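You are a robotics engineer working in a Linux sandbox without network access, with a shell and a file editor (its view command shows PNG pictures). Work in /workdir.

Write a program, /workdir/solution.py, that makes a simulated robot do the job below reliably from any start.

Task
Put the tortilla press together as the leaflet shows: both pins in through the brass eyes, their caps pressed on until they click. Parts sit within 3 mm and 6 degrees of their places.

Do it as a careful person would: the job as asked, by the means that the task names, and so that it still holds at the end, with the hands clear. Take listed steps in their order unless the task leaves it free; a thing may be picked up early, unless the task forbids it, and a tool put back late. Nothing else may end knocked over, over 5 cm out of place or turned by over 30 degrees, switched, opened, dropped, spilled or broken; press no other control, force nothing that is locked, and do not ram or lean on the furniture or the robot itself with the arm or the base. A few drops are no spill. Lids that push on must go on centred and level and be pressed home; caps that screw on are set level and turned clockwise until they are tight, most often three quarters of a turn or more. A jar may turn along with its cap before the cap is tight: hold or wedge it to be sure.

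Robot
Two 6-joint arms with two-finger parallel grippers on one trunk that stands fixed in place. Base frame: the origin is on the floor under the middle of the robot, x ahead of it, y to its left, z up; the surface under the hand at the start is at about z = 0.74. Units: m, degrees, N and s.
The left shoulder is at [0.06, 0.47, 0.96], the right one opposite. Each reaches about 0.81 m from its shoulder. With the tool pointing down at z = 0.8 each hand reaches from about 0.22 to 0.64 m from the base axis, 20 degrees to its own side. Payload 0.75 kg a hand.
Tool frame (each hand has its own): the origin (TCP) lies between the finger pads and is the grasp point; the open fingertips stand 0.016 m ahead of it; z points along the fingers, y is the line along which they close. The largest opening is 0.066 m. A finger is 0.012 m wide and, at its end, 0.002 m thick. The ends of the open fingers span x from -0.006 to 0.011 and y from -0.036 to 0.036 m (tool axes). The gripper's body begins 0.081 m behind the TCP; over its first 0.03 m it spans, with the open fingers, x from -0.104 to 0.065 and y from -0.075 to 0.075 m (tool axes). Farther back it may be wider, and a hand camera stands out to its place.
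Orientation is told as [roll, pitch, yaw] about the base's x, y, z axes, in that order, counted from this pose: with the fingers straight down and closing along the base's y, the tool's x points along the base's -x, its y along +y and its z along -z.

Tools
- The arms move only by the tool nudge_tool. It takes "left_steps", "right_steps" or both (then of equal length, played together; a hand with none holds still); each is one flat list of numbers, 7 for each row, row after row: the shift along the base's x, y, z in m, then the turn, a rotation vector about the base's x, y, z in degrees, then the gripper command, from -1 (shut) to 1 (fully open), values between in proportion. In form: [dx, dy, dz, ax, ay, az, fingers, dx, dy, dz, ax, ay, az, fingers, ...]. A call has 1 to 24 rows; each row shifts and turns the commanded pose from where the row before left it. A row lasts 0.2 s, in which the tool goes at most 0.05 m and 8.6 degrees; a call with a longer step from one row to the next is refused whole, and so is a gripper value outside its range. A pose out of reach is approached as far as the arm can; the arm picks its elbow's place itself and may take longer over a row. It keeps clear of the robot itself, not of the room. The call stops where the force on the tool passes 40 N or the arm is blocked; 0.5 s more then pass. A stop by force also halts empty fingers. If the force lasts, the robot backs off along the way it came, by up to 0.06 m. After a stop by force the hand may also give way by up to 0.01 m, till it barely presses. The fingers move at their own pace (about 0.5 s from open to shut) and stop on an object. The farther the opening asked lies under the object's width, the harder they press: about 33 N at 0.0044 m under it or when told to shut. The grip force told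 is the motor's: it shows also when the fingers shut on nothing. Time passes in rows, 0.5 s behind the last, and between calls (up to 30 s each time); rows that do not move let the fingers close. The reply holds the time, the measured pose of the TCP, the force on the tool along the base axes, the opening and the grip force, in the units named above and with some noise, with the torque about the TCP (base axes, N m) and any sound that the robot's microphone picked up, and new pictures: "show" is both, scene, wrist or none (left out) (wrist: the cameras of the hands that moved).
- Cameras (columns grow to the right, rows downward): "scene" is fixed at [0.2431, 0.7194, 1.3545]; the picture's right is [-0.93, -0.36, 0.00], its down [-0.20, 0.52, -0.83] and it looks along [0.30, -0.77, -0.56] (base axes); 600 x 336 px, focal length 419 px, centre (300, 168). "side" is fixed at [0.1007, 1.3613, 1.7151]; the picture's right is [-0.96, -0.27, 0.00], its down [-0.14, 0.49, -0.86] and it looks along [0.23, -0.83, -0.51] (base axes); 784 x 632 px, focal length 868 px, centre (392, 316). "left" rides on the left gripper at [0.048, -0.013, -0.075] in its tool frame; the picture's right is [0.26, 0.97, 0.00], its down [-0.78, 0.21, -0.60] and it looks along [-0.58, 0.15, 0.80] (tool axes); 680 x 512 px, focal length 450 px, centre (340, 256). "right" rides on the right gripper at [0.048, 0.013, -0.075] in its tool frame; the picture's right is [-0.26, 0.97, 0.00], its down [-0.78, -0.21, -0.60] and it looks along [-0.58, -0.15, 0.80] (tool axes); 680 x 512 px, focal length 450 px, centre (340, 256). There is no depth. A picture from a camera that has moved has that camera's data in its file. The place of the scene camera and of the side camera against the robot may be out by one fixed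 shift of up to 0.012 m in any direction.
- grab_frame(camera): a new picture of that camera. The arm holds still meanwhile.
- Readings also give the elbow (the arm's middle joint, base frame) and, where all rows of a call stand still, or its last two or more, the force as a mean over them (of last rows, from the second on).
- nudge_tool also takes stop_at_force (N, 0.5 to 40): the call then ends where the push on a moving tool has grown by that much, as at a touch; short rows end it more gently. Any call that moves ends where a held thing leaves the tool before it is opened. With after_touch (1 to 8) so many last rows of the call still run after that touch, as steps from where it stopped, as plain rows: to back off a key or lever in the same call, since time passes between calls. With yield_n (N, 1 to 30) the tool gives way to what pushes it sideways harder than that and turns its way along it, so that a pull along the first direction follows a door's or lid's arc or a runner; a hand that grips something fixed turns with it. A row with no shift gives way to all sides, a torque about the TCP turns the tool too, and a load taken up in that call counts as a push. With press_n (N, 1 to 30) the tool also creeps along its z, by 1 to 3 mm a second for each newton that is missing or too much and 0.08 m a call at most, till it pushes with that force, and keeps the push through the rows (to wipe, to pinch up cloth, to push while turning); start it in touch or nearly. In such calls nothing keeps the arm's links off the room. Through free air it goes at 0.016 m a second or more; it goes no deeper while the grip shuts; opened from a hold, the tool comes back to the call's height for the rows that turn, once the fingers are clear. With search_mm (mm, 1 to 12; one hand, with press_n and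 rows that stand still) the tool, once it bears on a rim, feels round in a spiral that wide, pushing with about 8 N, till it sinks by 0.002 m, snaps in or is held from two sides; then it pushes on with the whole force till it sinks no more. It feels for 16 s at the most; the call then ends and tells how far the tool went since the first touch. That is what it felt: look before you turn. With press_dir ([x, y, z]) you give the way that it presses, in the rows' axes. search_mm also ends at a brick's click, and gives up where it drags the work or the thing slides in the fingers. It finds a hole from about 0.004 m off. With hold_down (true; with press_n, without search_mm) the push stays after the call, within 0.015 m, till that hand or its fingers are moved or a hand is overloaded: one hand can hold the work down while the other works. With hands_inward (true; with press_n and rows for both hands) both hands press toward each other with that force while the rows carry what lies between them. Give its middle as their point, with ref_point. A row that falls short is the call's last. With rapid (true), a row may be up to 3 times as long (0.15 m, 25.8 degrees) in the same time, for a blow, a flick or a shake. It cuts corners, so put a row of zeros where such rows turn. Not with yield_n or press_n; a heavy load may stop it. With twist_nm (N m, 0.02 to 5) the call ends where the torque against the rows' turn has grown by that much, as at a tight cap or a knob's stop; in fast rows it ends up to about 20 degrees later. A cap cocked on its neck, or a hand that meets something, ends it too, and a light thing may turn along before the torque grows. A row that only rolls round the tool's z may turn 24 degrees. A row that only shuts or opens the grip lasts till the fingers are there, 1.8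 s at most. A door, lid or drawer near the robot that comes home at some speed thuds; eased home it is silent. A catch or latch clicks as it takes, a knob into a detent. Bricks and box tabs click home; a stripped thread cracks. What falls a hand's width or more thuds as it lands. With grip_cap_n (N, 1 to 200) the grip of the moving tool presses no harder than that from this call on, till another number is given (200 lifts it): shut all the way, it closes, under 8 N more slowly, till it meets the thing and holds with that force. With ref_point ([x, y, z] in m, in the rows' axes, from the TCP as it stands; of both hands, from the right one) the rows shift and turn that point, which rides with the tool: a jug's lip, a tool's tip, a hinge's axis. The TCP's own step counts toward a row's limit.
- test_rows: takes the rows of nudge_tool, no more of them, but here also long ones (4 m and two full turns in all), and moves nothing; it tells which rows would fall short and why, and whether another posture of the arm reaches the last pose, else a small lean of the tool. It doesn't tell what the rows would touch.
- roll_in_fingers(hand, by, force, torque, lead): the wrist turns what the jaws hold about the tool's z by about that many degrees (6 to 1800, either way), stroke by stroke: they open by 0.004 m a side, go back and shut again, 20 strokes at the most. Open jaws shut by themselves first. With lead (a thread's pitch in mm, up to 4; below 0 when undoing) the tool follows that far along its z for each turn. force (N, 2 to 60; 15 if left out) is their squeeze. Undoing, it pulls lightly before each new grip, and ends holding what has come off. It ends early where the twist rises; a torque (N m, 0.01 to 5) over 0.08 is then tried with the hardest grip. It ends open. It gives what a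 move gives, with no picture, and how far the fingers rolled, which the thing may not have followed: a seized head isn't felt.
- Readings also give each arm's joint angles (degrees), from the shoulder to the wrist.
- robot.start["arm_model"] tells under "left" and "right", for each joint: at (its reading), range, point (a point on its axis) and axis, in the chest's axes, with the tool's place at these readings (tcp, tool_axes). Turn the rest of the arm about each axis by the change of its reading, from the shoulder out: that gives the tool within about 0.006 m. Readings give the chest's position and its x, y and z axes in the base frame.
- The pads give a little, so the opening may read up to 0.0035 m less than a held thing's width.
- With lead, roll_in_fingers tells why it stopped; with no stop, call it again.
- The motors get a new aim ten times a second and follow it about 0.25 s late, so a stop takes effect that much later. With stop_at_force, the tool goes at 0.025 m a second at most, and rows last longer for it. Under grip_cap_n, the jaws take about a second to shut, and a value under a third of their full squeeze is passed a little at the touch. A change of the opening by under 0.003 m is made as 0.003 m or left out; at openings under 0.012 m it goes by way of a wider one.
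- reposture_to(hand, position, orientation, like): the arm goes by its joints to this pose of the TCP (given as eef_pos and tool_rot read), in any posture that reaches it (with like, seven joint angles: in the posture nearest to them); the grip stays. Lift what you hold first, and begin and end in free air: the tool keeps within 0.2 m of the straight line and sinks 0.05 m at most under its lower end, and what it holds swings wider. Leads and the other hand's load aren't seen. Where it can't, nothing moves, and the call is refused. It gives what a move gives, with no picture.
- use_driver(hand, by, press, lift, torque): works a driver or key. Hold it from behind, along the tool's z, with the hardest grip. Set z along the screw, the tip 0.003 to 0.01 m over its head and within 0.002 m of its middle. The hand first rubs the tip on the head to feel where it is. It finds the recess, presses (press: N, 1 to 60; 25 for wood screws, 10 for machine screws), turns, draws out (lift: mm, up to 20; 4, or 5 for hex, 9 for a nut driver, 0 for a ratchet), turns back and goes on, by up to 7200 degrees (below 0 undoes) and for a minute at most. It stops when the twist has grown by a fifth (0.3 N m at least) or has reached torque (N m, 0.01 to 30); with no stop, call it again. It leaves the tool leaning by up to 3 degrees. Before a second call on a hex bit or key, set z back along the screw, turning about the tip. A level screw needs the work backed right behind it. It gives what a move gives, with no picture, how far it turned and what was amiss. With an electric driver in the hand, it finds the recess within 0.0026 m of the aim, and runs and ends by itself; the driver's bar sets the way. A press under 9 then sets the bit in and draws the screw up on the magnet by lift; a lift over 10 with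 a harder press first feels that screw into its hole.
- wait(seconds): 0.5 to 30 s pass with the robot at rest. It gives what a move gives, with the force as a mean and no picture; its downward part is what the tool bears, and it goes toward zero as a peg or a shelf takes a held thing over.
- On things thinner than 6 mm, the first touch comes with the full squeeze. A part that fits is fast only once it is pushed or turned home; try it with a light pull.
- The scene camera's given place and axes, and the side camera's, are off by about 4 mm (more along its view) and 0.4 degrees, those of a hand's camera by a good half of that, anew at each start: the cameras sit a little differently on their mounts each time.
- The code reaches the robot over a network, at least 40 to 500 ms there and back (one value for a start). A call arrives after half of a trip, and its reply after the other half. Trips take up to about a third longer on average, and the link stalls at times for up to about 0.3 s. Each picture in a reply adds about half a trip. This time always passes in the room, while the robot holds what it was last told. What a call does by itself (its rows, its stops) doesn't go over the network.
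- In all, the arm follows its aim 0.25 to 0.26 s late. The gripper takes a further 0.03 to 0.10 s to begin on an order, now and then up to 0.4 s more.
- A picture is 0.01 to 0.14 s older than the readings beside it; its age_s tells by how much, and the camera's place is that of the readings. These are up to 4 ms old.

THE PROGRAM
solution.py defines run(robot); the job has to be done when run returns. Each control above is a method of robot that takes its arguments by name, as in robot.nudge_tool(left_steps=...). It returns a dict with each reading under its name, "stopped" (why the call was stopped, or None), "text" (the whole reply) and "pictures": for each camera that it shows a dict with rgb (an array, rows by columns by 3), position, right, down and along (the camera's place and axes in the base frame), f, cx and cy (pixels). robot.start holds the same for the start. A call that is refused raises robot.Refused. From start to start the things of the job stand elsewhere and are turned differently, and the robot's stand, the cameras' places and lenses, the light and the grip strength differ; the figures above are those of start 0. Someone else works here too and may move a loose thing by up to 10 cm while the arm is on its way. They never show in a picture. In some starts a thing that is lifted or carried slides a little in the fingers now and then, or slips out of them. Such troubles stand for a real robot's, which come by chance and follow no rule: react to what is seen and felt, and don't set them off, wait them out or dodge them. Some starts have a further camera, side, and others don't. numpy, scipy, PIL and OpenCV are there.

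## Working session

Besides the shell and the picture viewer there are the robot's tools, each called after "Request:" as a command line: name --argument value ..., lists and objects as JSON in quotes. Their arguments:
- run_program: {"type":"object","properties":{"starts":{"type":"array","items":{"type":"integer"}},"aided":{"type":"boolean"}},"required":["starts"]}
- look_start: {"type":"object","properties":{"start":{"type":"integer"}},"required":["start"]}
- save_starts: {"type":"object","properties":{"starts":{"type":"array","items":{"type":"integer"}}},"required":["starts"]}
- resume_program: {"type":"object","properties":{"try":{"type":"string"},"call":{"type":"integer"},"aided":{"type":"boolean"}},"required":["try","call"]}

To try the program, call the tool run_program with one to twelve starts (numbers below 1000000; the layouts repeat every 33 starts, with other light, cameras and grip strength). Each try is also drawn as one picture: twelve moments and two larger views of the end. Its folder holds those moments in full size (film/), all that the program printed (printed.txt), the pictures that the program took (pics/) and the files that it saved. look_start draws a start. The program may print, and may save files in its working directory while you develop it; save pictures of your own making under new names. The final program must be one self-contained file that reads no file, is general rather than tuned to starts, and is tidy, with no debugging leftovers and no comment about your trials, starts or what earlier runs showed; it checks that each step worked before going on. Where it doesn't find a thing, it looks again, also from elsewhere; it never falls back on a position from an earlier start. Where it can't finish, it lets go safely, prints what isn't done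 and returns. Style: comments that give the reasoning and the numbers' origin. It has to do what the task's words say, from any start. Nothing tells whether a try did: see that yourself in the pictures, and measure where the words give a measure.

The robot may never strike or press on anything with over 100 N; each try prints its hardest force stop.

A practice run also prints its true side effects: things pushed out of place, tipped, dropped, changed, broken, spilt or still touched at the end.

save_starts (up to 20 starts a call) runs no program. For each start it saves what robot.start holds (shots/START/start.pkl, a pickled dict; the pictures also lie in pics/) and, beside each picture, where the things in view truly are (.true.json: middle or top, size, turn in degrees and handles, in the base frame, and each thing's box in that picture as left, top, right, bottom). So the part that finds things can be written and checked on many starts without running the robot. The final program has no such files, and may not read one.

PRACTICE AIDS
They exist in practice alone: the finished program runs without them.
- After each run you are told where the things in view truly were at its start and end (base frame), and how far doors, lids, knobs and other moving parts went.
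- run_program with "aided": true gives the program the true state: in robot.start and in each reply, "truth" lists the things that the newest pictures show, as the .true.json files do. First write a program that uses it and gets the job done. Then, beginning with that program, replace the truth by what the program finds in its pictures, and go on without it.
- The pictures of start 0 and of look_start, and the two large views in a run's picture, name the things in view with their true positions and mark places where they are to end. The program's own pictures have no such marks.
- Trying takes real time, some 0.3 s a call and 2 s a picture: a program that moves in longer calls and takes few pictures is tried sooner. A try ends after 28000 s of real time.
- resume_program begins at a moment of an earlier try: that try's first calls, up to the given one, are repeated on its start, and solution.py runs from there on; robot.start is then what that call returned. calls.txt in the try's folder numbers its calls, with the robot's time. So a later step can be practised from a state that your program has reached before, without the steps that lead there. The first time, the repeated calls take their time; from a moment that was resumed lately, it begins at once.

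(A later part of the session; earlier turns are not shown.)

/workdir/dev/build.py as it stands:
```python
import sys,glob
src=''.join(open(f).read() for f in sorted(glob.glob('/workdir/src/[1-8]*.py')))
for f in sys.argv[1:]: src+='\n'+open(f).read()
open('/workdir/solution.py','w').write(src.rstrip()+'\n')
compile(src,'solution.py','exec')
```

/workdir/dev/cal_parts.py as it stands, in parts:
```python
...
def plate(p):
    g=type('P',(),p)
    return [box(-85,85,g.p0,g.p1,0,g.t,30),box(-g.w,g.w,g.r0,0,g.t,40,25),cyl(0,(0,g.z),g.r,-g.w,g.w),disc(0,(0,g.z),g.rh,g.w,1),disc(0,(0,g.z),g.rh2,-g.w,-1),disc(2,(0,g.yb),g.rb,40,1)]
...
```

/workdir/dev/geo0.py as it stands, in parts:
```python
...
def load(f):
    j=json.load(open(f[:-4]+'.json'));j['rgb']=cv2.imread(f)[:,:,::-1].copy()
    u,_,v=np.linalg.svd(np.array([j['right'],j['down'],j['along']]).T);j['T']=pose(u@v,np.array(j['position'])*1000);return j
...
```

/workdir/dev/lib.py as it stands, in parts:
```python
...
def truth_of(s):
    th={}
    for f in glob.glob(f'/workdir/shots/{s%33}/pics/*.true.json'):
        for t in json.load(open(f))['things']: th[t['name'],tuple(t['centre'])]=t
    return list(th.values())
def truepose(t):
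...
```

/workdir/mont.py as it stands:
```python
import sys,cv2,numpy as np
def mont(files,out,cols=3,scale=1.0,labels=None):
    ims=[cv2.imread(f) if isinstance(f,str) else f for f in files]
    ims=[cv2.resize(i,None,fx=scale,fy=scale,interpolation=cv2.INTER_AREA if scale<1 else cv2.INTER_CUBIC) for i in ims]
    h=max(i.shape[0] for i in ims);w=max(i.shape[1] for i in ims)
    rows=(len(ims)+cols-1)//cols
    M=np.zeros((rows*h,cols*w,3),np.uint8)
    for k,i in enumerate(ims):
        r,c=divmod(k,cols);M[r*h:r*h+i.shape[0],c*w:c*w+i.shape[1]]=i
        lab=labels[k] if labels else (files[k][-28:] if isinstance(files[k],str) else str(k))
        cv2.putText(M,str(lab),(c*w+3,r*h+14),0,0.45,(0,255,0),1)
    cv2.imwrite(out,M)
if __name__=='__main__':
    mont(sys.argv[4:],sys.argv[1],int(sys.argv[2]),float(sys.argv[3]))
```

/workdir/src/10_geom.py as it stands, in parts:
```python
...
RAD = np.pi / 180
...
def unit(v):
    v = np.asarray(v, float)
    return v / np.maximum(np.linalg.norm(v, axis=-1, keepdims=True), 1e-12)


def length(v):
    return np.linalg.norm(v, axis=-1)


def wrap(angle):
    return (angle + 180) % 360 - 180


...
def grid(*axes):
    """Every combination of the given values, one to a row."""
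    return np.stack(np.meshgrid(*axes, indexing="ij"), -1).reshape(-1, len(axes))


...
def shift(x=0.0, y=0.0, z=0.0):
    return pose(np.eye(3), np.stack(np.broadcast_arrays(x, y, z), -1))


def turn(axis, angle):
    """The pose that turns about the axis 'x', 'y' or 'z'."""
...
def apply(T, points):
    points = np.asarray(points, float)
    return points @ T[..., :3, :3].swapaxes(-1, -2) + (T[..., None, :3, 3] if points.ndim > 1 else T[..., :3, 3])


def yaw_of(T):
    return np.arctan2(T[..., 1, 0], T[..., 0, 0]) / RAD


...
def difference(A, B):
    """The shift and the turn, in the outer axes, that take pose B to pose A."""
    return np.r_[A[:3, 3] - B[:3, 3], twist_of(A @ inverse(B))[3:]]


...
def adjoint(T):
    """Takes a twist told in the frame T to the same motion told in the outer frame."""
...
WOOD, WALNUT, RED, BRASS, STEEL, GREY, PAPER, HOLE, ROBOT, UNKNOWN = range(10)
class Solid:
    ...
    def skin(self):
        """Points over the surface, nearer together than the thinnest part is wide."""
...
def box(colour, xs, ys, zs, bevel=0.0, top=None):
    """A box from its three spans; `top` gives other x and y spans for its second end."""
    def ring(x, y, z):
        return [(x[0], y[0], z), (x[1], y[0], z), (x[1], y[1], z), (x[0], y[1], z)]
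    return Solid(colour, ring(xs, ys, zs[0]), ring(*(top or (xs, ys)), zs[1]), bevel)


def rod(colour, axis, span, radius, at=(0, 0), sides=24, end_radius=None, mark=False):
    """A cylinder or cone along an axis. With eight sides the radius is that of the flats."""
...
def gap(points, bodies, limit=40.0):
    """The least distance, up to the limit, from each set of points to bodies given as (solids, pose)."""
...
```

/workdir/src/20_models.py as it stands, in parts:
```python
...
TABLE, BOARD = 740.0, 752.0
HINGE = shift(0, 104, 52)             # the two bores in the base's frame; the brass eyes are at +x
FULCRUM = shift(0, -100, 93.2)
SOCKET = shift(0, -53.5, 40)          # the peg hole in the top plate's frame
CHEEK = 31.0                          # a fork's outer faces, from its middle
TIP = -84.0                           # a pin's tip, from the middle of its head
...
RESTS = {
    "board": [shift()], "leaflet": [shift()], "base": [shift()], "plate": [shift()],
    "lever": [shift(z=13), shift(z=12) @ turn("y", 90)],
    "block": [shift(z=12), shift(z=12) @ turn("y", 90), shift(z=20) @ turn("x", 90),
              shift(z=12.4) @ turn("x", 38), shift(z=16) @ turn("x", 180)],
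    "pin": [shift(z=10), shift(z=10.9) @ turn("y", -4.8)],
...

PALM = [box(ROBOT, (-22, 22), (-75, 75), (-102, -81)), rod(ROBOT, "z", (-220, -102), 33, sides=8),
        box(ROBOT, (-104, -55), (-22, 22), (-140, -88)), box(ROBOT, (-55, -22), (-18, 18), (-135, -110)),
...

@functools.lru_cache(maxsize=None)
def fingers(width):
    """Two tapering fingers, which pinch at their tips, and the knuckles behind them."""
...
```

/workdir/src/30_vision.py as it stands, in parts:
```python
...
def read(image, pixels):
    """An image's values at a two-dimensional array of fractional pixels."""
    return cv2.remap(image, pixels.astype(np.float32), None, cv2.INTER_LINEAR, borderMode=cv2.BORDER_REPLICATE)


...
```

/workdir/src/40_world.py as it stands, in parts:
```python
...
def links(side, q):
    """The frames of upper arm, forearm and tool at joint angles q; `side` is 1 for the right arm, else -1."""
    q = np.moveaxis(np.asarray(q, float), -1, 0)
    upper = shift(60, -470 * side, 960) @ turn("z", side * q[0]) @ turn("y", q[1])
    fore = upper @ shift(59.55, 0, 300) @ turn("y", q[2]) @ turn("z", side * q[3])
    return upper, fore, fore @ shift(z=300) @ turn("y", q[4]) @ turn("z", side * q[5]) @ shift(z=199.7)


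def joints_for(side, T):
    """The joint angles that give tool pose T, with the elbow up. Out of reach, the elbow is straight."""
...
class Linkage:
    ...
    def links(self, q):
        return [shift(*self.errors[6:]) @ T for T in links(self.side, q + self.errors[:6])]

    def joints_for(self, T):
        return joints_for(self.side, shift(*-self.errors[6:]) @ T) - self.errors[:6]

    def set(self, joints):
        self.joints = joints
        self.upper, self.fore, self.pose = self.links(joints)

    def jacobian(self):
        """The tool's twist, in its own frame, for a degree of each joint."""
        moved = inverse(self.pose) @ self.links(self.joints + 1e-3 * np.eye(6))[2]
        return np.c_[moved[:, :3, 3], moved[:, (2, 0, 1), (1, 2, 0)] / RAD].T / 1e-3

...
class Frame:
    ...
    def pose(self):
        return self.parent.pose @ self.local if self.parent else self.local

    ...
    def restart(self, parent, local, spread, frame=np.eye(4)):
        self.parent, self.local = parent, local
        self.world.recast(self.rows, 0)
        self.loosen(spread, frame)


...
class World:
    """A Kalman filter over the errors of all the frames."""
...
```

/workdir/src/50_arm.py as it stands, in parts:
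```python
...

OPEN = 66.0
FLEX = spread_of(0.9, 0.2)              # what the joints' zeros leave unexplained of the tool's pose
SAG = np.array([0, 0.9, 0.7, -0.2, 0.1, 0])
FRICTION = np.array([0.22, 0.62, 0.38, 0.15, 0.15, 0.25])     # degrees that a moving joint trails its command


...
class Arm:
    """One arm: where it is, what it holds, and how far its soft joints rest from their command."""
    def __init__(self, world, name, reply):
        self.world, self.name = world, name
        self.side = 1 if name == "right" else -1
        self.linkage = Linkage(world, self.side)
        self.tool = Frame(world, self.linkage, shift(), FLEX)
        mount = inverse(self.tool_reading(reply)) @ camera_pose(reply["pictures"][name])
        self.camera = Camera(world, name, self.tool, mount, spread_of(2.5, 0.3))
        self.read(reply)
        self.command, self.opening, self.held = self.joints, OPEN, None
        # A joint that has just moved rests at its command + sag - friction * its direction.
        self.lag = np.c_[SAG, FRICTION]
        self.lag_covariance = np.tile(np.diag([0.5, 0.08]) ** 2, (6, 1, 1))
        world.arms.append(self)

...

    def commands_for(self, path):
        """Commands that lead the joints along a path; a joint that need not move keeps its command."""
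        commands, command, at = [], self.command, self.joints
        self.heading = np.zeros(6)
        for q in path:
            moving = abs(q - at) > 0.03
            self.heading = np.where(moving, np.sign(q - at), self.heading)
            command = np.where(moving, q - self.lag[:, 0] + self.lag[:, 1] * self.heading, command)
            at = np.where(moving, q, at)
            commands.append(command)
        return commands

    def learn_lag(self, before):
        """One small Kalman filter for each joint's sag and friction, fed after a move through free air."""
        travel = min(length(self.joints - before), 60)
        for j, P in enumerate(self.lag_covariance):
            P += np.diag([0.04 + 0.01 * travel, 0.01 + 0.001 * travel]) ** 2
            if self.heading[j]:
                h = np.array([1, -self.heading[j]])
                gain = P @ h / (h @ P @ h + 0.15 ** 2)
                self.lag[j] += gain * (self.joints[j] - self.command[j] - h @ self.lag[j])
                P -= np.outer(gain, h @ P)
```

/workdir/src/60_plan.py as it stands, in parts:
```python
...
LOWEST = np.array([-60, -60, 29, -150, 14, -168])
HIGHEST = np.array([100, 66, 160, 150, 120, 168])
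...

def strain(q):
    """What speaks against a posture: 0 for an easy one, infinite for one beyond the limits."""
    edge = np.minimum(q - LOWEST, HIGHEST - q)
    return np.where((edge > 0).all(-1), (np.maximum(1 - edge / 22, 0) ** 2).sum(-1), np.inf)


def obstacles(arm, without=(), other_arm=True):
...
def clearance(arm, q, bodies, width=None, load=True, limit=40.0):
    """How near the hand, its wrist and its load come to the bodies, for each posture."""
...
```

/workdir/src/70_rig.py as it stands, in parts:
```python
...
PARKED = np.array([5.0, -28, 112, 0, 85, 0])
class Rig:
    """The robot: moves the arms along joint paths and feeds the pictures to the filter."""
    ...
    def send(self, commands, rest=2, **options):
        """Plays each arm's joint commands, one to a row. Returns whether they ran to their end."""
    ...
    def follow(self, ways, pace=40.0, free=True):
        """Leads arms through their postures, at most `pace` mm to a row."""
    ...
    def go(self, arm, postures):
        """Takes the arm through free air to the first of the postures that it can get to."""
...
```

```bash
cd /workdir && cat > tmp/a.py <<'E'
exec(open('/workdir/dev/lib.py').read())
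def Jw(side,q):
    T=links(side,q)[2];return np.array([difference(links(side,q+1e-3*e)[2],T)/1e-3 for e in np.eye(6)]).T
for s in(35,39,44,46):
    st,views,log=pickle.load(open(f'runs/009_start{s}/log.pkl','rb'))
    A=[];b=[];prev={}
    for h,tgt,mode,c0,q0,c1,q1,F in log:
        side=1 if h=='right' else -1
        J=Jw(side,q1)*np.r_[[1e-3/RAD]*3,1,1,1][:,None]
        M=np.linalg.inv(J.T)[:3]*((c1-q1)*RAD)
        if (h,tgt) in prev: A.append(M-prev[h,tgt][0]);b.append(F-prev[h,tgt][1])
        prev[h,tgt]=M,F
    A=np.vstack(A);b=np.concatenate(b);k=np.linalg.lstsq(A,b,rcond=None)[0];print(s,k,np.std(b),np.std(b-A@k))
print(views[0]['text'])
print([k for k in views[0]])
E
OMP_NUM_THREADS=1 python3 tmp/a.py
```

```text
35 [-10.5  -28.27 -25.67   9.87  41.81  -1.24] 1.1262131216225661 0.7285972919599034
39 [-13.97 -24.74 -31.73   5.35  40.49   1.06] 1.150169754919406 0.6418277110382165
44 [-11.82 -27.14 -29.12  11.85  41.49  -0.96] 1.134206746537139 0.6439662952771441
46 [-13.41 -26.91 -31.96  11.79  38.84   1.05] 1.218885776241734 0.697934038338129
time: 12.7
left_eef_pos: [0.4655, 0.3189, 1.1194]
left_tool_rot: [-17.4, 35.0, 56.0]
left_ft_force: [-0.1, 0.6, -0.6]
left_mean force: [-1.93, -0.12, -0.8]
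left_wrist_torque: [-0.01, 0.0, -0.01]
left_gripper_width: 0.066
left_grip_force: 0.1
left_joint angles: [3.7, 11.9, 0.0, 71.6, 38.9, 96.2, 69.6]
left_elbow: [0.1801, 0.462, 1.2409]
right_eef_pos: [0.3853, -0.2753, 1.1065]
right_tool_rot: [32.3, 24.5, -59.1]
right_ft_force: [-0.9, -0.8, -1.1]
right_mean force: [-1.37, -0.85, -1.03]
right_wrist_torque: [-0.01, 0.02, 0.03]
right_gripper_width: 0.066
right_grip_force: 0.0
right_joint angles: [16.5, -14.8, 0.0, 105.8, 31.8, 63.6, 74.9]
right_elbow: [0.042, -0.4749, 1.265]
left joints allow a turn about the tool's z of: [240.0, -100.0]
right joints allow a turn about the tool's z of: [100.0, -250.0]
chest position: [-0.0002, -0.0, 0.96]
chest axes: [[1.0, 0.0, 0.0], [0.0, 1.0, 0.0], [0.0, 0.0, 1.0]]
['stopped', 'text', 'time', 'left_eef_pos', 'left_tool_rot', 'left_ft_force', 'left_mean force', 'left_wrist_torque', 'left_gripper_width', 'left_grip_force', 'left_joint angles', 'left_elbow', 'right_eef_pos', 'right_tool_rot', 'right_ft_force', 'right_mean force', 'right_wrist_torque', 'right_gripper_width', 'right_grip_force', 'right_joint angles', 'right_elbow', "left joints allow a turn about the tool's z of", "right joints allow a turn about the tool's z of", 'chest position', 'chest axes', 'truth', 'pictures']
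```

```bash
cd /workdir && cat > dev/x_stiff.py <<'E'
import pickle,time
def sync(r,a,q):
    T=links(a.side,q)[2];a.command=q
    r.take(r.robot.reposture_to(hand=a.name,position=(T[:3,3]/1000).tolist(),orientation=Rotation.from_matrix(T[:3,:3]*(-1,1,-1)).as_euler('xyz',degrees=True).tolist()))
def run(robot):
    r=Rig(robot);L,R=r.arms;last={}
    tk=r.take
    def take(o): last['o']=o;tk(o)
    r.take=take
    r.follow({a:[a.joints+(0,-10,4,0,0,0),PARKED] for a in r.arms})
    for a in r.arms: sync(r,a,PARKED)
    v=robot.nudge_tool(left_steps=[0]*6+[1],right_steps=[0]*6+[1],show='both')
    log=[];rng=np.random.default_rng(0);a=R;a.opening=0
    for x,rot in((450,turn('y',180)),(520,turn('y',150)@turn('x',25)),(380,turn('y',165)@turn('x',-25))):
        T=shift(x,-490,TABLE)@rot@shift(z=-16)
        r.follow({a:[a.joints_for(shift(z=150)@T)]});sync(r,a,a.joints_for(shift(z=100)@T))
        r.follow({a:[a.joints_for(shift(z=40)@T)]});C=links(1,a.command)[2];f0=a.force[2]
        for i in range(25):
            C=shift(z=-4)@C;r.send({a:[joints_for(1,C)]});log.append((x,a.command,a.joints,a.force,last['o']['right_wrist_torque']))
            if abs(a.force[2]-f0)>20: break
        for i in range(24):
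            r.send({a:list(np.linspace(a.command,joints_for(1,shift(*rng.uniform(-1,1,3)*(14,16,5))@C),4)[1:])});log.append((x,a.command,a.joints,a.force,last['o']['right_wrist_torque']))
            if last['o']['stopped']: log.pop();break
        r.send({a:[joints_for(1,shift(z=30*k)@links(1,a.command)[2]) for k in(1,2,3,4)]})
    pickle.dump((robot.start,[v],log),open('log.pkl','wb'))
E
python3 dev/build.py dev/x_stiff.py
```

```text
(no output)
```

Request:
run_program --starts '[16,39]' --aided true

```text
start 16: the program ran to its end; ended at 79 s after 56 calls; force stops 3, the hardest at 50 N; side effects: none; picture: runs/011_start16/film.png
truly, at the start (base frame, m): press base middle [0.489, 0.061, 0.805], turned -91.0 degrees; top plate middle [0.506, 0.292, 0.772], turned -179.0 degrees; brass wear block middle [0.604, -0.156, 0.766], turned -71.0 degrees; walnut lever middle [0.307, 0.103, 0.765], turned 1.0 degrees; red-headed pivot pin middle [0.486, -0.202, 0.762], turned 171.0 degrees; red-headed pivot pin middle [0.411, -0.201, 0.762], turned 171.0 degrees; red pin cap middle [0.347, 0.332, 0.762], turned 174.0 degrees; red pin cap middle [0.346, 0.242, 0.762], turned 174.0 degrees; grey prep board middle [0.464, 0.061, 0.752], turned -91.0 degrees
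truly, at the end (base frame, m): press base middle [0.489, 0.061, 0.805], turned -91.0 degrees; top plate middle [0.506, 0.292, 0.772], turned -179.0 degrees; brass wear block middle [0.604, -0.156, 0.766], turned -71.0 degrees; walnut lever middle [0.307, 0.103, 0.765], turned 1.0 degrees; red-headed pivot pin middle [0.486, -0.202, 0.762], turned 171.0 degrees; red-headed pivot pin middle [0.411, -0.201, 0.762], turned 171.0 degrees; red pin cap middle [0.347, 0.332, 0.762], turned 174.0 degrees; red pin cap middle [0.346, 0.242, 0.762], turned 174.0 degrees; red tape gun middle [0.524, 0.569, 0.769], turned 10.0 degrees

start 39: the program ran to its end; ended at 96 s after 58 calls; force stops 3, the hardest at 46 N; side effects: none; picture: runs/011_start39/film.png
truly, at the start (base frame, m): press base middle [0.439, 0.05, 0.805], turned 90.0 degrees; top plate middle [0.49, 0.29, 0.772], turned -89.0 degrees; brass wear block middle [0.536, -0.124, 0.764], turned 122.0 degrees; walnut lever middle [0.458, -0.086, 0.765], turned -89.0 degrees; red-headed pivot pin middle [0.482, -0.198, 0.762], turned 173.0 degrees; red-headed pivot pin middle [0.407, -0.2, 0.762], turned 173.0 degrees; red pin cap middle [0.323, 0.331, 0.762], turned 176.0 degrees; red pin cap middle [0.326, 0.241, 0.762], turned 176.0 degrees; grey prep board middle [0.45, 0.064, 0.752], turned -89.0 degrees
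truly, at the end (base frame, m): press base middle [0.439, 0.05, 0.805], turned 90.0 degrees; top plate middle [0.49, 0.29, 0.772], turned -89.0 degrees; brass wear block middle [0.536, -0.124, 0.764], turned 122.0 degrees; walnut lever middle [0.458, -0.086, 0.765], turned -89.0 degrees; red-headed pivot pin middle [0.482, -0.198, 0.762], turned 173.0 degrees; red-headed pivot pin middle [0.407, -0.2, 0.762], turned 173.0 degrees; red pin cap middle [0.323, 0.331, 0.762], turned 176.0 degrees; red pin cap middle [0.326, 0.241, 0.762], turned 176.0 degrees; red tape gun middle [0.524, 0.569, 0.769], turned 10.0 degrees
```

```bash
cd /workdir && cat > tmp/a.py <<'E'
exec(open('/workdir/dev/lib.py').read())
np.set_printoptions(precision=1)
def Jw(side,q):
    T=links(side,q)[2];return np.array([difference(links(side,q+1e-3*e)[2],T)/1e-3 for e in np.eye(6)]).T
for s in(16,39):
    st,views,log=pickle.load(open(f'runs/011_start{s}/log.pkl','rb'))
    D=[];Tq=[]
    for x,c,q,F,M in log:
        J=Jw(1,q)*np.r_[[1e-3/RAD]*3,1,1,1][:,None];t=J.T@np.r_[F,M];D.append(q-c);Tq.append(t)
        if s==39: print(x,links(1,q)[2][:3,3],difference(links(1,q)[2],links(1,c)[2])[:3],F,(q-c),t)
    D=np.array(D);Tq=np.array(Tq)
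    print([ (np.polyfit(Tq[:,j],D[:,j],1).round(2).tolist(),round(float(np.corrcoef(Tq[:,j],D[:,j])[0,1]),2)) for j in range(6)])
E
OMP_NUM_THREADS=1 python3 tmp/a.py
```

```text
[([0.67, 0.03], 0.87), ([0.22, 0.44], 0.94), ([0.34, 0.09], 0.94), ([0.84, 0.01], 0.72), ([0.33, 0.23], 0.77), ([2.67, 0.03], 0.56)]
450 [ 450.3 -489.2  790.9] [-1.2  1.8 -2.4] [0.5 0.1 0.9] [ 0.2  0.3  0.1  0.1 -0.1 -0.1] [ 0.1 -0.3 -0.3  0.  -0.  -0. ]
450 [ 450.3 -489.1  787.6] [-1.2  1.9 -1.7] [0.4 0.1 0.8] [ 0.2  0.2  0.1  0.1  0.  -0.1] [-0.  -0.3 -0.3  0.  -0.   0. ]
450 [ 450.4 -489.3  783.6] [-1.1  1.7 -1.7] [ 0.7 -0.   1.1] [ 0.2  0.2  0.   0.1  0.  -0.1] [ 0.  -0.5 -0.5  0.  -0.1  0. ]
450 [ 450.4 -489.5  779.7] [-1.1  1.5 -1.6] [0.5 0.2 0.9] [ 0.2  0.2  0.   0.1  0.1 -0.2] [ 0.1 -0.4 -0.3  0.  -0.   0. ]
450 [ 450.2 -489.6  775.7] [-1.3  1.4 -1.6] [0.6 0.3 0.8] [ 0.2  0.2  0.1  0.1  0.  -0.1] [ 0.1 -0.4 -0.4  0.  -0.1 -0. ]
450 [ 450.2 -489.6  770.3] [-1.3  1.4 -3. ] [0.6 0.1 0.8] [ 0.2  0.4  0.1  0.1 -0.2 -0.1] [ 0.  -0.4 -0.4  0.  -0.1 -0. ]
450 [ 450.  -489.8  766.3] [-1.5  1.2 -3. ] [0.5 0.  0.6] [ 0.1  0.4  0.1  0.1 -0.2 -0.1] [ 0.  -0.3 -0.3 -0.  -0.1 -0. ]
450 [ 450.1 -489.9  762.4] [-1.4  1.1 -2.9] [0.1 0.3 0.9] [ 0.1  0.4 -0.   0.1 -0.  -0.1] [ 0.1 -0.4 -0.2  0.  -0.  -0. ]
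450 [ 449.8 -489.7  757.9] [-1.7  1.3 -3.4] [0.4 0.3 1. ] [ 0.1  0.5  0.1  0.1 -0.1 -0.1] [ 0.1 -0.5 -0.4  0.  -0.1 -0. ]
450 [ 449.7 -490.1  755.7] [-1.8  0.9 -1.6] [-1.3  0.2  6.5] [ 0.1  0.2  0.1  0.1  0.1 -0.2] [ 0.  -2.2 -0.6  0.   0.3  0. ]
450 [ 449.8 -490.2  755.5] [-1.7  0.8  2.2] [-4.7  0.8 15.1] [ 0.1 -0.4  0.2  0.1  0.6 -0.2] [ 0.2 -4.8 -0.7  0.1  1.1  0. ]
450 [ 449.9 -490.2  755.3] [-1.6  0.8  6. ] [-7.3 -0.3 22.4] [ 0.1 -1.   0.2  0.1  1.  -0.2] [-0.2 -7.1 -0.9 -0.1  1.6 -0. ]
450 [ 449.9 -490.6  755. ] [-5.4  7.8 10.3] [-16.    3.8  33.4] [ 0.9 -2.   1.2  0.6  1.3 -0. ] [ 1.  -9.6  0.9  0.5  3.4  0.1]
450 [ 448.7 -489.6  755.9] [10.8 -8.6  2.5] [ 8.1 -2.8  6.9] [-1.2  0.3 -1.3  0.1 -0.7 -0.8] [-0.9 -4.3 -4.9 -0.3 -1.7 -0. ]
450 [ 449.4 -489.9  755.4] [-5.  -6.2  5.6] [-11.4  -2.4  25. ] [-0.9 -1.2  0.9 -0.1  0.8 -0.5] [-1.2 -7.4  0.2 -0.4  2.3  0. ]
520 [ 508.  -481.8  785.4] [-1.4 -2.5 -2.2] [ 0.5 -0.1  0.3] [-0.3  0.2  0.1 -0.1 -0.1 -0. ] [-0.  -0.2 -0.3 -0.1  0.  -0. ]
520 [ 507.  -481.9  780.7] [-2.4 -2.6 -2.9] [ 0.1 -0.   0.8] [-0.3  0.2  0.2  0.  -0.1 -0.2] [-0.  -0.4 -0.2 -0.   0.   0. ]
520 [ 506.6 -481.9  776.5] [-2.8 -2.6 -3.1] [-0.2 -0.2  0.8] [-0.3  0.2  0.3  0.2 -0.1 -0.3] [-0.1 -0.3 -0.1 -0.   0.1  0. ]
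520 [ 505.9 -481.9  772.8] [-3.5 -2.6 -2.8] [-0.1 -0.2  0.8] [-0.3  0.1  0.5  0.  -0.2 -0.2] [-0.1 -0.3 -0.1 -0.1  0.1 -0. ]
520 [ 505.4 -481.9  768.3] [-4.  -2.6 -3.3] [-0.   0.2  0.7] [-0.3  0.2  0.5 -0.1 -0.1  0. ] [ 0.1 -0.3 -0.2 -0.   0.   0. ]
520 [ 505.  -481.9  763.3] [-4.4 -2.6 -4.3] [-0.5 -0.3  1. ] [-0.3  0.3  0.6 -0.5 -0.2  0.2] [-0.2 -0.3  0.   0.   0.2  0. ]
520 [ 504.1 -481.8  758.6] [-5.3 -2.5 -5. ] [-0.5 -0.2  0.9] [-0.2  0.3  0.7 -0.4 -0.2  0.3] [-0.1 -0.3  0.   0.   0.1  0. ]
520 [ 504.5 -481.7  757.9] [-4.9 -2.4 -1.7] [-6.4  0.7  9.3] [-0.1 -0.1  0.8 -0.3  0.2  0.2] [ 0.2 -2.6  0.7  0.2  0.8 -0. ]
520 [ 504.7 -481.5  757.5] [-4.7 -2.2  1.9] [-13.2   1.9  18.4] [ 0.  -0.6  0.9  0.1  0.5 -0.2] [ 0.6 -5.2  1.5  0.3  1.6 -0.1]
520 [ 505.  -481.1  756.9] [-4.4 -1.8  5.3] [-19.7   3.1  27.2] [ 0.2 -1.1  1.   0.2  0.9 -0.2] [ 1.1 -7.6  2.3  0.5  2.4 -0.1]
380 [ 369.2 -496.7  784.8] [-1.2  1.3 -1. ] [0.3 0.3 1. ] [ 0.2  0.2 -0.1 -0.5  0.2  0.5] [ 0.1 -0.3 -0.2  0.1  0.1  0. ]
380 [ 368.8 -496.7  780.5] [-1.6  1.3 -1.3] [-0.2  0.2  0.8] [ 0.2  0.2 -0.1 -0.6  0.2  0.6] [ 0.1 -0.2  0.  -0.   0.1 -0. ]
380 [ 369.5 -497.1  776.5] [-0.9  0.9 -1.3] [0.  0.1 1. ] [ 0.2  0.2 -0.1 -0.5  0.1  0.6] [ 0.  -0.3 -0.1  0.1  0.1  0. ]
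380 [ 369.1 -497.   772.6] [-1.3  1.  -1.2] [0.4 0.2 1. ] [ 0.2  0.2  0.  -0.4  0.   0.3] [ 0.  -0.3 -0.2  0.1  0.1  0. ]
380 [ 368.5 -496.5  768.4] [-1.9  1.5 -1.4] [-0.6  0.2  0.7] [ 0.2  0.2  0.1 -0.4  0.1  0.6] [ 0.1 -0.1  0.2 -0.1  0.2 -0. ]
380 [ 368.8 -496.7  764.6] [-1.6  1.3 -1.2] [-0.   0.   1.1] [ 0.2  0.2  0.1 -0.4  0.1  0.4] [-0.  -0.3 -0.1  0.   0.1  0. ]
380 [ 367.9 -496.8  760.2] [-2.5  1.2 -1.6] [0.1 0.2 1.4] [ 0.1  0.2  0.1 -0.5  0.1  0.4] [ 0.  -0.3 -0.1  0.1  0.2  0. ]
380 [ 368.2 -496.6  756.3] [-2.2  1.4 -1.5] [-0.4 -0.3  1.1] [ 0.1  0.2  0.2 -0.1 -0.1  0.2] [-0.1 -0.2  0.  -0.   0.1 -0. ]
380 [ 368.  -496.7  754.1] [-2.4  1.3  0.3] [-3.8 -1.3  8.1] [ 0.1 -0.2  0.3 -0.4  0.1  0.4] [-0.5 -1.6  0.5 -0.1  0.6  0.1]
380 [ 367.9 -497.3  753.8] [-2.5  0.7  4. ] [-9.7 -2.6 23.7] [-0.4 -0.8  0.5 -0.5  0.8  0.2] [-1.  -5.   1.2 -0.3  1.9  0.1]
380 [ 367.1 -496.9  754. ] [  5.8 -10.5   3.8] [-0.5 -5.7 16.3] [-1.7 -0.4 -0.7  0.3  0.3 -0.1] [-1.7 -5.  -2.6  0.4  0.3 -0. ]
380 [ 367.6 -497.7  753.2] [2.8 2.8 8.1] [-4.7  0.8 28.3] [ 0.1 -1.4  0.4  0.8  1.   0.3] [ 0.  -7.1 -0.9  0.6  2.7  0.2]
380 [ 367.3 -496.8  754.3] [ 7.4 -4.2  3. ] [ 3.9 -1.7 11.3] [-0.5 -0.1 -1.   0.4  0.5 -0.2] [-0.4 -4.2 -3.2  0.8  0.5 -0. ]
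380 [ 368. -497.  754.] [-5.6  4.8 -0.8] [-3.1  2.2  7.4] [ 0.3 -0.1  0.8 -0.   0.4 -0.1] [ 0.6 -1.4  0.9  0.   1.1  0. ]
[([0.74, -0.02], 0.83), ([0.2, 0.34], 0.93), ([0.35, 0.29], 0.87), ([0.69, -0.1], 0.5), ([0.4, -0.03], 0.95), ([1.94, 0.01], 0.32)]
```

```bash
cd /workdir && python3 - <<'E'
p='src/20_models.py';s=open(p).read()
old=s[s.index("PALM = ["):s.index("@functools.lru_cache(maxsize=None)\ndef fingers")]
new='''# Where a thing is gripped: the point, the line along which the fingers close, the width there, and
# how far the gripped faces reach below the point. Long things are taken at their centre of mass.
GRIPS = {
    "plate": [(shift(0, -99, 28) @ turn("z", 90), 24, 12)],
    "lever": [(shift(y=y) @ turn("z", 90), 24, 13) for y in (118, 88, 148)],
    "block": [(shift(z=8) @ turn("z", 90), 24, 8), (shift(z=8), 40, 8)],
    "pin": [(turn("x", roll) @ turn("z", 180), 20, 10) for roll in range(0, 180, 45)],
    "cap": [(turn("x", roll), 20, 10) for roll in range(0, 180, 45)],
}

# The hand behind the fingers, with 5 mm to spare.
PALM = [box(ROBOT, (-27, 27), (-80, 80), (-107, -76)), rod(ROBOT, "z", (-220, -107), 38, sides=8),
        box(ROBOT, (-109, -50), (-27, 27), (-145, -83)), box(ROBOT, (-50, -22), (-23, 23), (-140, -105)),
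        box(ROBOT, (27, 70), (-31, 31), (-107, -67))]


'''
s=s.replace(old,new)
open(p,'w').write(s)

p='src/50_arm.py';s=open(p).read()
s=s.replace('''SAG = np.array([0, 0.9, 0.7, -0.2, 0.1, 0])
FRICTION = np.array([0.22, 0.62, 0.38, 0.15, 0.15, 0.25])     # degrees that a moving joint trails its command
''','''# How the joints follow their commands, in degrees: what they sag, what they trail when they move, and
# what they give for each N m of load.
SAG = np.array([0, 0.9, 0.6, -0.1, 0.1, 0])
FRICTION = np.array([0.28, 0.62, 0.42, 0.1, 0.1, 0.22])
GIVE = np.array([0.7, 0.22, 0.35, 0.8, 0.42, 2.4])
''')
s=s.replace('''        self.command, self.opening, self.held = self.joints, OPEN, None
''','''        self.command, self.lean, self.opening, self.held = self.joints, np.zeros(6), OPEN, None
''')
old=s[s.index("    def commands_for("):s.index("    def learn_lag")]
new='''    def commands_for(self, path, push):
        """Commands that lead the joints along a path and build up the force `push` at the fingertips.

        A joint that need not move keeps its command.
        """
        J = (adjoint(shift(*-PINCH)) @ self.linkage.jacobian())[:3] / RAD / 1000
        leans = np.linspace(self.lean, GIVE * (push @ self.linkage.pose[:3, :3] @ J), len(path) + 1)
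        commands, command, at = [], self.command - self.lean, self.joints
        self.heading = np.zeros(6)
        for q, self.lean in zip(path, leans[1:]):
            moving = abs(q - at) > 0.03
            self.heading = np.where(moving, np.sign(q - at), self.heading)
            command = np.where(moving, q - self.lag[:, 0] + self.lag[:, 1] * self.heading, command)
            at = np.where(moving, q, at)
            commands.append(command + self.lean)
        return commands

'''
s=s.replace(old,new)
s=s.replace("OPEN = 66.0\n","OPEN = 66.0\nPINCH = np.array([4.5, 0, 10])          # the middle of what the fingertips hold\n")
open(p,'w').write(s)
E
cat > src/65_grasp.py <<'E'
class Seat:
    """A part's place in the press, and the straight way into it.

    `poses` are the part's equally good poses in the host's frame. The part comes in against the
    direction `out`; its point `lead` meets the mouth when it has `mouth` mm still to go.
    """

    def __init__(self, name, host, poses, out, mouth, lead):
        self.name, self.host, self.poses = name, host, np.reshape(poses, (-1, 4, 4))
        self.out, self.mouth, self.lead = out, mouth, np.array(lead, float)
        self.part = None


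def seats_of(world):
    """The seats in the leaflet's order, each with the things that would do for it."""
    base, rolls = world.base, turn("x", np.arange(0, 360, 7.5))

    def pin_and_cap(name, bore):
        return [(Seat(name + " pin", base, bore @ shift(CHEEK + 10) @ rolls, X, -TIP - 10, (TIP, 0, 0)), world.pins),
                (Seat(name + " cap", base, bore @ shift(-CHEEK - 10) @ rolls, -X, 12, (10, 0, 0)), world.caps)]

    return [(Seat("top plate", base, HINGE @ shift(z=-28), Z, 24, (0, 0, 28)), [world.plate]),
            *pin_and_cap("hinge", HINGE),
            (Seat("wear block", world.plate, SOCKET @ turn("z", [0, 180]), Z, 12, (0, 0, -12)), [world.block]),
            (Seat("lever", base, FULCRUM @ turn("y", [0, 180]), Z, 26, (0, 0, 0)), [world.lever]),
            *pin_and_cap("lever", FULCRUM)]


@functools.lru_cache(maxsize=None)
def grasps(kind):
    """Tool poses in a thing's frame, with the width held and what speaks against fitting the part so held."""
    rows = []
    for (grip, width, depth), tilt, flip in itertools.product(GRIPS[kind], np.arange(0, 360, 7.5), (0, 180)):
        lean = abs(wrap(2 * tilt)) / 2
        # The corners of the fingertips, 11 mm apart, stay 2 mm short of what the thing lies on.
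        beyond = min((depth - 2 - 5.5 * np.sin(lean * RAD)) / max(np.cos(lean * RAD), 0.3), 10)
        G = grip @ turn("y", 180 + tilt) @ turn("z", flip) @ shift(-PINCH[0], 0, beyond - 16)
        if kind in ("pin", "cap"):
            # Leaning back from the fork leaves room for the other hand, and lets the camera sight along the pin.
            ahead = grip[:3, 0] @ G[:3, :3]
            pitch = np.arctan2(ahead[2], -ahead[0]) / RAD
            cost = ((pitch - (38 if kind == "pin" else 46)) / 16) ** 2 if 10 < pitch < 65 else np.inf
        else:
            cost = (lean / 70) ** 2 + length(grip[:3, 3] - GRIPS[kind][0][0][:3, 3]) / 50
            if kind != "block" and G[1, 0] * grip[1, 3] < 0:
                cost += 0.4                 # the hand's camera looks away from the round end
        rows.append((G, width, cost))
    return tuple(map(np.array, zip(*rows)))


def resting_places(world, thing):
    """Poses in which a thing could be set down: on the board, or on the top plate if it is small."""
    small = len(thing.skin) < 150 and thing.kind != "lever"
    surfaces = [(world.board.pose @ shift(z=12), (335, 160), 45)]
    if small:
        surfaces += [(world.plate.pose @ shift(x, -103, 16), (35, 80), 25) for x in (-50, 50)]
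    rests = {"pin": [1], "block": [1, 2]}.get(thing.kind, [0])
    others = world.bodies([thing, world.board]) + [(world.board.solids[1:], world.board.pose)]
    places = []
    for (surface, half, step), rest in itertools.product(surfaces, rests):
        rest = RESTS[thing.kind][rest]
        x, y, yaw = grid(*(np.arange(-(h // step), h // step + 1) * step for h in half), range(0, 360, 30)).T
        T = shift(x, y) @ turn("z", yaw) @ shift(*-apply(rest, thing.middle)[:2]) @ rest
        T = surface @ T[(abs(apply(T, thing.skin[::3])[..., :2]) < np.add(half, 0 if small else 15)).all((1, 2))]
        if step == 45:
            T = T[gap(apply(T, thing.skin[::2]), others, 16) > 15]
        else:
            T = T[gap(apply(T, thing.skin[::2]), world.bodies([thing, world.board, world.plate]), 16) > 12]
        places.append(T)
    return np.concatenate(places)


def backed_off(tool, distance):
    """The pose from which the hand comes at a grasp: partly from above, partly along its fingers."""
    return pose(tool[..., :3, :3], tool[..., :3, 3] + distance * unit(Z - tool[..., :3, 2]))


def opening_for(arm, tool, width, bodies):
    """The widest of a few openings with which the hand can come to a grasp and leave it, or None."""
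    q = arm.joints_for(np.array([backed_off(tool, d) for d in (0, 12, 30, 60)]))
    return next((w for w in (width + 24, width + 15, width + 8) if clearance(arm, q, bodies, w, False, 4).min() > 0.3), None)


class Transfer:
    """The first move of the easiest way to bring a thing to its seat, by way of up to two resting places.

    Gives the arm, the grasp, the width held, the whole way's cost and either the resting `place` or,
    if the thing can go straight to its seat, None there.
    """

    def __init__(self, world, thing, seat, arms):
        self.world, self.thing, self.seat, self.arms = world, thing, seat, arms
        self.tools, self.widths, fitting = grasps(thing.kind)
        self.out = seat.host.pose[:3, :3] @ seat.out
        self.poses = [thing.pose[None], seat.host.pose @ seat.poses, resting_places(world, thing)]
        self.tables = [np.stack([self.costs(arm, poses, stage) for arm in arms], 1).reshape(len(poses), -1)
                       for stage, poses in enumerate(self.poses)]
        self.tables[1] += np.tile(fitting, len(arms))
        # Testing for room is slow, so only the best way's steps are tested, until one way passes.
        has_room = functools.lru_cache(maxsize=None)(self.has_room)
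        for _ in range(400):
            self.cost, steps = self.best_way()
            blocked = next((step for step in steps if not has_room(*step)), None)
            if blocked is None:
                break
            self.tables[blocked[0]][blocked[1:]] = np.inf
        else:
            self.cost = np.inf
        if np.isfinite(self.cost):
            hand, grasp = divmod(steps[0][2], len(self.tools))
            self.arm, self.grasp, self.width = arms[hand], self.tools[grasp], self.widths[grasp]
            self.place = self.poses[2][steps[2][1]] if len(steps) > 2 else None
            self.steps = steps

    def costs(self, arm, poses, stage):
        """The strain of each grasp at each pose; stage 0 is where the thing lies, 1 its seat, 2 a resting place."""
        up = poses[:, 2, :3]
        # What lies loose is taken with the fingers closing level, or they would roll it over.
        usable = (up @ self.tools[:, :3, 2].T < -0.45) & (abs(up @ self.tools[:, :3, 1].T) < (0.85 if stage == 1 else 0.25))
        tools = poses[np.nonzero(usable)[0]] @ self.tools[np.nonzero(usable)[1]]
        before = shift(*self.out * (self.seat.mouth + 15)) @ tools if stage == 1 else backed_off(tools, 60)
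        table = np.full(usable.shape, np.inf, np.float32)
        table[usable] = strain(arm.joints_for(tools), 4) + strain(arm.joints_for(before), 4) + tools[:, 2, 1] ** 2
        return table

    def best_way(self):
        """The least cost, and its steps as (stage, pose, hand and grasp): the two ends, then the resting places."""
        start, seats, rests = self.tables[0][0], self.tables[1], self.tables[2]
        end = seats.min(0)

        def way(cost, first, last, *stops):
            return cost, [(0, 0, first), (1, seats[:, last].argmin(), last), *((2, *stop) for stop in stops)]

        def cheapest(extra):
            columns = np.r_[np.nonzero(np.isfinite(extra))[0], 0]
            sums = rests[:, columns] + extra[columns]
            return sums.min(1) + 2, columns[sums.argmin(1)]        # setting a thing down counts as 2

        ways = [way((start + end).min(), *[(start + end).argmin()] * 2)]
        if ways[0][0] > 2 and len(rests):
            (there, first), (onward, last) = cheapest(start), cheapest(end)
            a = (there + onward).argmin()
            ways.append(way(there[a] + onward[a] - 2, first[a], last[a], (a, first[a]), (a, last[a])))
            if min(ways[0][0], ways[1][0]) > 6:
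                into, out_of = rests + there[:, None], rests + onward[:, None]
                middle = (into.min(0) + out_of.min(0)).argmin()
                a, b = into[:, middle].argmin(), out_of[:, middle].argmin()
                ways.append(way(into[a, middle] + out_of[b, middle], first[a], last[b],
                                (a, first[a]), (a, middle), (b, middle), (b, last[b])))
        cost, steps = min(ways, key=lambda found: found[0])
        return cost, steps if np.isfinite(cost) else []

    def has_room(self, stage, row, column):
        hand, grasp = divmod(column, len(self.tools))
        arm, T, width = self.arms[hand], self.poses[stage][row], self.widths[grasp]
        bodies = obstacles(arm, [self.thing], arm.other not in self.arms) + [(self.thing.solids, T)]
        tool = T @ self.tools[grasp]
        if stage == 1:
            q = arm.joints_for(shift(*np.outer(self.out, np.linspace(0, self.seat.mouth + 15, 4))) @ tool)
            if clearance(arm, q, bodies[:-1], width, False, 4).min() < 0.3:
                return False
        return opening_for(arm, tool, width, bodies) is not None


E
python3 - <<'E'
p='/workdir/src/60_plan.py';s=open(p).read()
s=s.replace('''def strain(q):
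    """What speaks against a posture: 0 for an easy one, infinite for one beyond the limits."""
    edge = np.minimum(q - LOWEST, HIGHEST - q)
    return np.where((edge > 0).all(-1),''','''def strain(q, spare=0):
    """What speaks against a posture: 0 for an easy one, infinite for one without so many degrees to spare."""
    edge = np.minimum(q - LOWEST, HIGHEST - q)
    return np.where((edge > spare).all(-1),''')
open(p,'w').write(s)
E
cat > dev/t_plan.py <<'E'
exec(open('/workdir/dev/lib.py').read())
def true_world(s):
    st=pickle.load(open(f'/workdir/shots/{s%33}/start.pkl','rb'));w=World();A=[Arm(w,h,st) for h in('left','right')]
    for a in A: a.linkage.set(PARKED)
    for t in truth_of(s):
        k,T=truepose(t)
        if k:
            if k=='block' and t['tilt']>20: T=shift(*T[:2,3],t['foot_top_z'][0]*1e3)@turn('z',t['yaw'])@RESTS[k][2 if s%33==13 else 1]
            th=[x for x in w.things if x.kind==k and not x.known][0];th.restart(None,T,np.zeros(6));th.known=True
    w.leaflet.restart(None,shift(330,0,0)@shift(*w.board.pose[:3,3])@turn('z',-90),np.zeros(6));w.leaflet.known=True
    return w
def plan_all(w):
    o=[];busy=None
    for seat,things in seats_of(w):
        arms=[a for a in w.arms if a is not busy];th=[t for t in things if t.parent is None][0]
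        tr=Transfer(w,th,seat,arms)
        if busy: busy.linkage.set(PARKED);busy.width=66;busy=None
        i=0
        if np.isfinite(tr.cost):
            _,i,c=tr.steps[1];h,g=divmod(c,len(tr.tools));T=tr.poses[1][i]@tr.tools[g]
            o.append('%s %.1f%s'%(th.kind[:3],tr.cost,''.join(arms[c//len(tr.tools)].name[0] for c in [x[2] for x in tr.steps[2::2]]+[c]))+(' r%.0f'%abs(np.arcsin(T[2,1])/RAD) if th.kind in('pin','cap') else ''))
            if th.kind=='pin': busy=arms[h];busy.linkage.set(busy.joints_for(T));busy.width=20
        else: o.append(th.kind[:3]+' XXXX')
        th.restart(seat.host,seat.poses[i],np.zeros(6))
    return o
if __name__=='__main__':
  for s in map(int,sys.argv[1:]):
    w=true_world(s);t0=time.time();o=plan_all(w)
    print(s,w.base.pose[:2,3],'%.0f %.0fs'%(yaw_of(w.base.pose),time.time()-t0),' | '.join(o),flush=True)
E
export OMP_NUM_THREADS=1; (python3 dev/t_plan.py $(seq 0 2 32) & python3 dev/t_plan.py $(seq 1 2 32); wait) | sort -n
```

```text
0 [437. -46.] -107 1s pla 1.6l | pin 0.0r r0 | cap 1.6l r30 | blo 0.2r | lev 0.1r | pin 0.1r r15 | cap 0.0l r0
1 [523.  11.] -91 1s pla XXXX | pin 1.2r r30 | cap 1.2l r30 | blo XXXX | lev 1.6r | pin 0.0r r0 | cap 0.0l r0
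2 [495. -90.] 15 1s pla 3.3ll | pin XXXX | cap 0.3l r15 | blo 0.1r | lev 0.1r | pin XXXX | cap 2.2lr r15
4 [508. -22.] -1 1s pla 3.1ll | pin XXXX | cap 0.3l r0 | blo 1.1r | lev 0.6r | pin XXXX | cap 1.2l r30
6 [439.  50.] 90 1s pla 0.0l | pin 2.0rl r7 | cap XXXX | blo XXXX | lev 3.1rr | pin 2.3rl r8 | cap XXXX
8 [477.  36.] -87 1s pla 2.6ll | pin 0.9r r22 | cap 0.2l r15 | blo 4.9rll | lev 1.3r | pin 0.0r r0 | cap 0.0l r0
10 [480. -85.] -90 1s pla XXXX | pin 0.1r r15 | cap XXXX | blo 0.1r | lev 0.2r | pin 0.0r r0 | cap 0.0l r0
12 [549.  63.] -90 1s pla 1.6l | pin XXXX | cap 1.1l r30 | blo 3.4rl | lev 1.7l | pin 0.0r r0 | cap 0.0l r0
14 [498.  35.] 90 1s pla 0.7l | pin 2.2rl r0 | cap XXXX | blo 0.8r | lev 2.4rl | pin 2.8rl r22 | cap XXXX
16 [489.  61.] -91 1s pla 0.2l | pin 1.5r r30 | cap 0.5l r22 | blo XXXX | lev 2.1ll | pin 0.0r r0 | cap 0.1l r0
18 [417.  45.] -90 1s pla 0.0l | pin 0.2r r15 | cap 1.3l r7 | blo 0.6r | lev 0.8r | pin 0.0r r8 | cap 0.6l r8
20 [520.  59.] -90 1s pla 0.7l | pin XXXX | cap 0.7l r30 | blo 3.4rl | lev 2.2l | pin 0.0r r0 | cap 0.0l r0Traceback (most recent call last):
  File "/workdir/dev/t_plan.py", line 28, in <module>
    w=true_world(s);t0=time.time();o=plan_all(w)
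                                     ~~~~~~~~^^^
  File "/workdir/dev/t_plan.py", line 16, in plan_all
    tr=Transfer(w,th,seat,arms)
  File "/workdir/src/65_grasp.py", line 96, in __init__
    self.tables = [np.stack([self.costs(arm, poses, stage) for arm in arms], 1).reshape(len(poses), -1)
                   ~~~~~~~~~~~~~~~~~~~~~~~~~~~~~~~~~~~~~~~~~~~~~~~~~~~~~~~~~~~~~~~~~~~~^^^^^^^^^^^^^^^^
ValueError: cannot reshape array of size 0 into shape (0,newaxis)
Traceback (most recent call last):
  File "/workdir/dev/t_plan.py", line 28, in <module>
    w=true_world(s);t0=time.time();o=plan_all(w)
                                     ~~~~~~~~^^^
  File "/workdir/dev/t_plan.py", line 16, in plan_all
    tr=Transfer(w,th,seat,arms)
  File "/workdir/src/65_grasp.py", line 96, in __init__
    self.tables = [np.stack([self.costs(arm, poses, stage) for arm in arms], 1).reshape(len(poses), -1)
                   ~~~~~~~~~~~~~~~~~~~~~~~~~~~~~~~~~~~~~~~~~~~~~~~~~~~~~~~~~~~~~~~~~~~~^^^^^^^^^^^^^^^^
ValueError: cannot reshape array of size 0 into shape (0,newaxis)
```

```bash
cd /workdir && cat > tmp/a.py <<'E'
exec(open('/workdir/dev/t_plan.py').read().split("if __name__")[0])
resting_places=lambda w,t: np.array([shift()])
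class T2(Transfer):
    def costs(self,arm,poses,stage):
        t=super().costs(arm,poses,stage);return t if stage else np.zeros_like(t)
    def has_room(self,stage,*a): return stage==0 or super().has_room(stage,*a)
Transfer=T2
for yaw in map(int,sys.argv[1:]):
  out=['yaw %d'%yaw]
  for x in(540,510,480,450,420,390):
    row=[]
    for y in(80,40,0,-40,-80):
        w=true_world(28);w.base.local=shift(x,y,BOARD)@turn('z',yaw)
        for t in [w.plate,w.lever,w.block,*w.pins,*w.caps]: t.local=shift(z=-300)@t.local
        o=plan_all(w);c=[9 if 'X' in k else min(8,round(float(k.split()[1][:3])*2)) for k in o];row.append(''.join('X' if v==9 else str(v) for v in c))
    out.append(str(x)+'  '+'  '.join(row))
  print('\n'.join(out),flush=True)
E
export OMP_NUM_THREADS=1; python3 tmp/a.py -90 -107 -130 90 & python3 tmp/a.py -73 -50 70 50; wait
```

```text
yaw -90
540  1X21100  XX23100  XXXX300  X2X3100  11X1100
510  0X11000  1X11100  X22X200  11X1100  01X1000
480  0X00000  1211000  4112100  1021000  00X0000
450  0200000  0100000  1011100  0010000  0020000
420  0100000  0000000  0001000  0010000  0010000
390  0100000  0000000  0000000  0000000  0010000
yaw -73
540  3X01100  XX11300  XX22200  3X32100  1XX1000
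510  1X00100  XX01200  XX11100  1X11000  0231000
480  0X00000  1X00100  1X01100  0211000  0120000
450  0X00000  1X00000  1100000  0100000  0110000
420  0X00000  0100000  0100000  0000000  0000001
390  0200000  0100000  0000001  0000001  0000001
yaw -107
540  1XX1000  34X2100  X1X2200  X1X1300  30X1100
510  0431000  11X1000  X1X1100  X0X1200  10X0100
480  0220000  0121000  10X1100  10X0100  00X0000
450  0110000  0010000  1020000  10X0000  00X0000
420  0000000  0010000  0010000  0020000  00X0000
390  0000000  0000000  0010000  0010000  0020000
yaw -50
540  XX00511  XX01311  XX01201  2X12201  0X21101
510  XX00301  XX00301  3X01201  0X11100  0X10101
480  1X00101  XX00201  1X00101  0X11100  0X10100
450  0X00001  1X00101  0X10100  0X10100  0410100
420  0X00001  0X00000  0810100  0310100  0210100
390  0X00000  0X00000  0310100  0210100  0110100
yaw 70
540  0010023  1000031  1000170  20002X0  10001X0
510  0010011  0000020  1000030  20001X0  10000X0
480  0010011  0000010  0000020  1000130  00000X0
450  0010000  0010010  0000010  1000020  0000030
420  0010000  0010000  0010010  0000010  0000020
390  0010000  0010000  0010000  0000010  0000010
yaw -130
540  02X110X  21X2200  X0X1200  X0X1311  X0X0511
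510  01X010X  01X1100  30X1200  X0X0310  X0X0311
480  018010X  00X1100  10X0100  X0X0200  10X0110
450  014010X  0080100  00X0100  10X0100  00X0010
420  012010X  0140100  0080100  00X0000  00X0000
390  012010X  0120100  0140100  00X0000  00X0000
yaw 90
540  000001X  1000115  3001222  1000141  00000X1
510  000000X  1000002  2000111  1000021  00000X0
480  0000002  0000001  1000100  0000010  0000020
450  0000001  0000001  1000000  0000000  0000010
420  0000001  0000000  0000000  0000000  0000010
390  0000000  0000000  0000000  0000000  0000000
yaw 50
540  10200X1  10100X0  21101X0  31101X0  X1102X0
510  1010061  1010080  10100X0  20101X0  31102X0
480  1010031  1010050  1010060  20100X0  10101X0
450  1010021  1000021  1000040  1010060  00100X0
420  1010011  1010021  1010021  0010040  0010060
390  1010011  1020011  1020021  0030021  0020040
```

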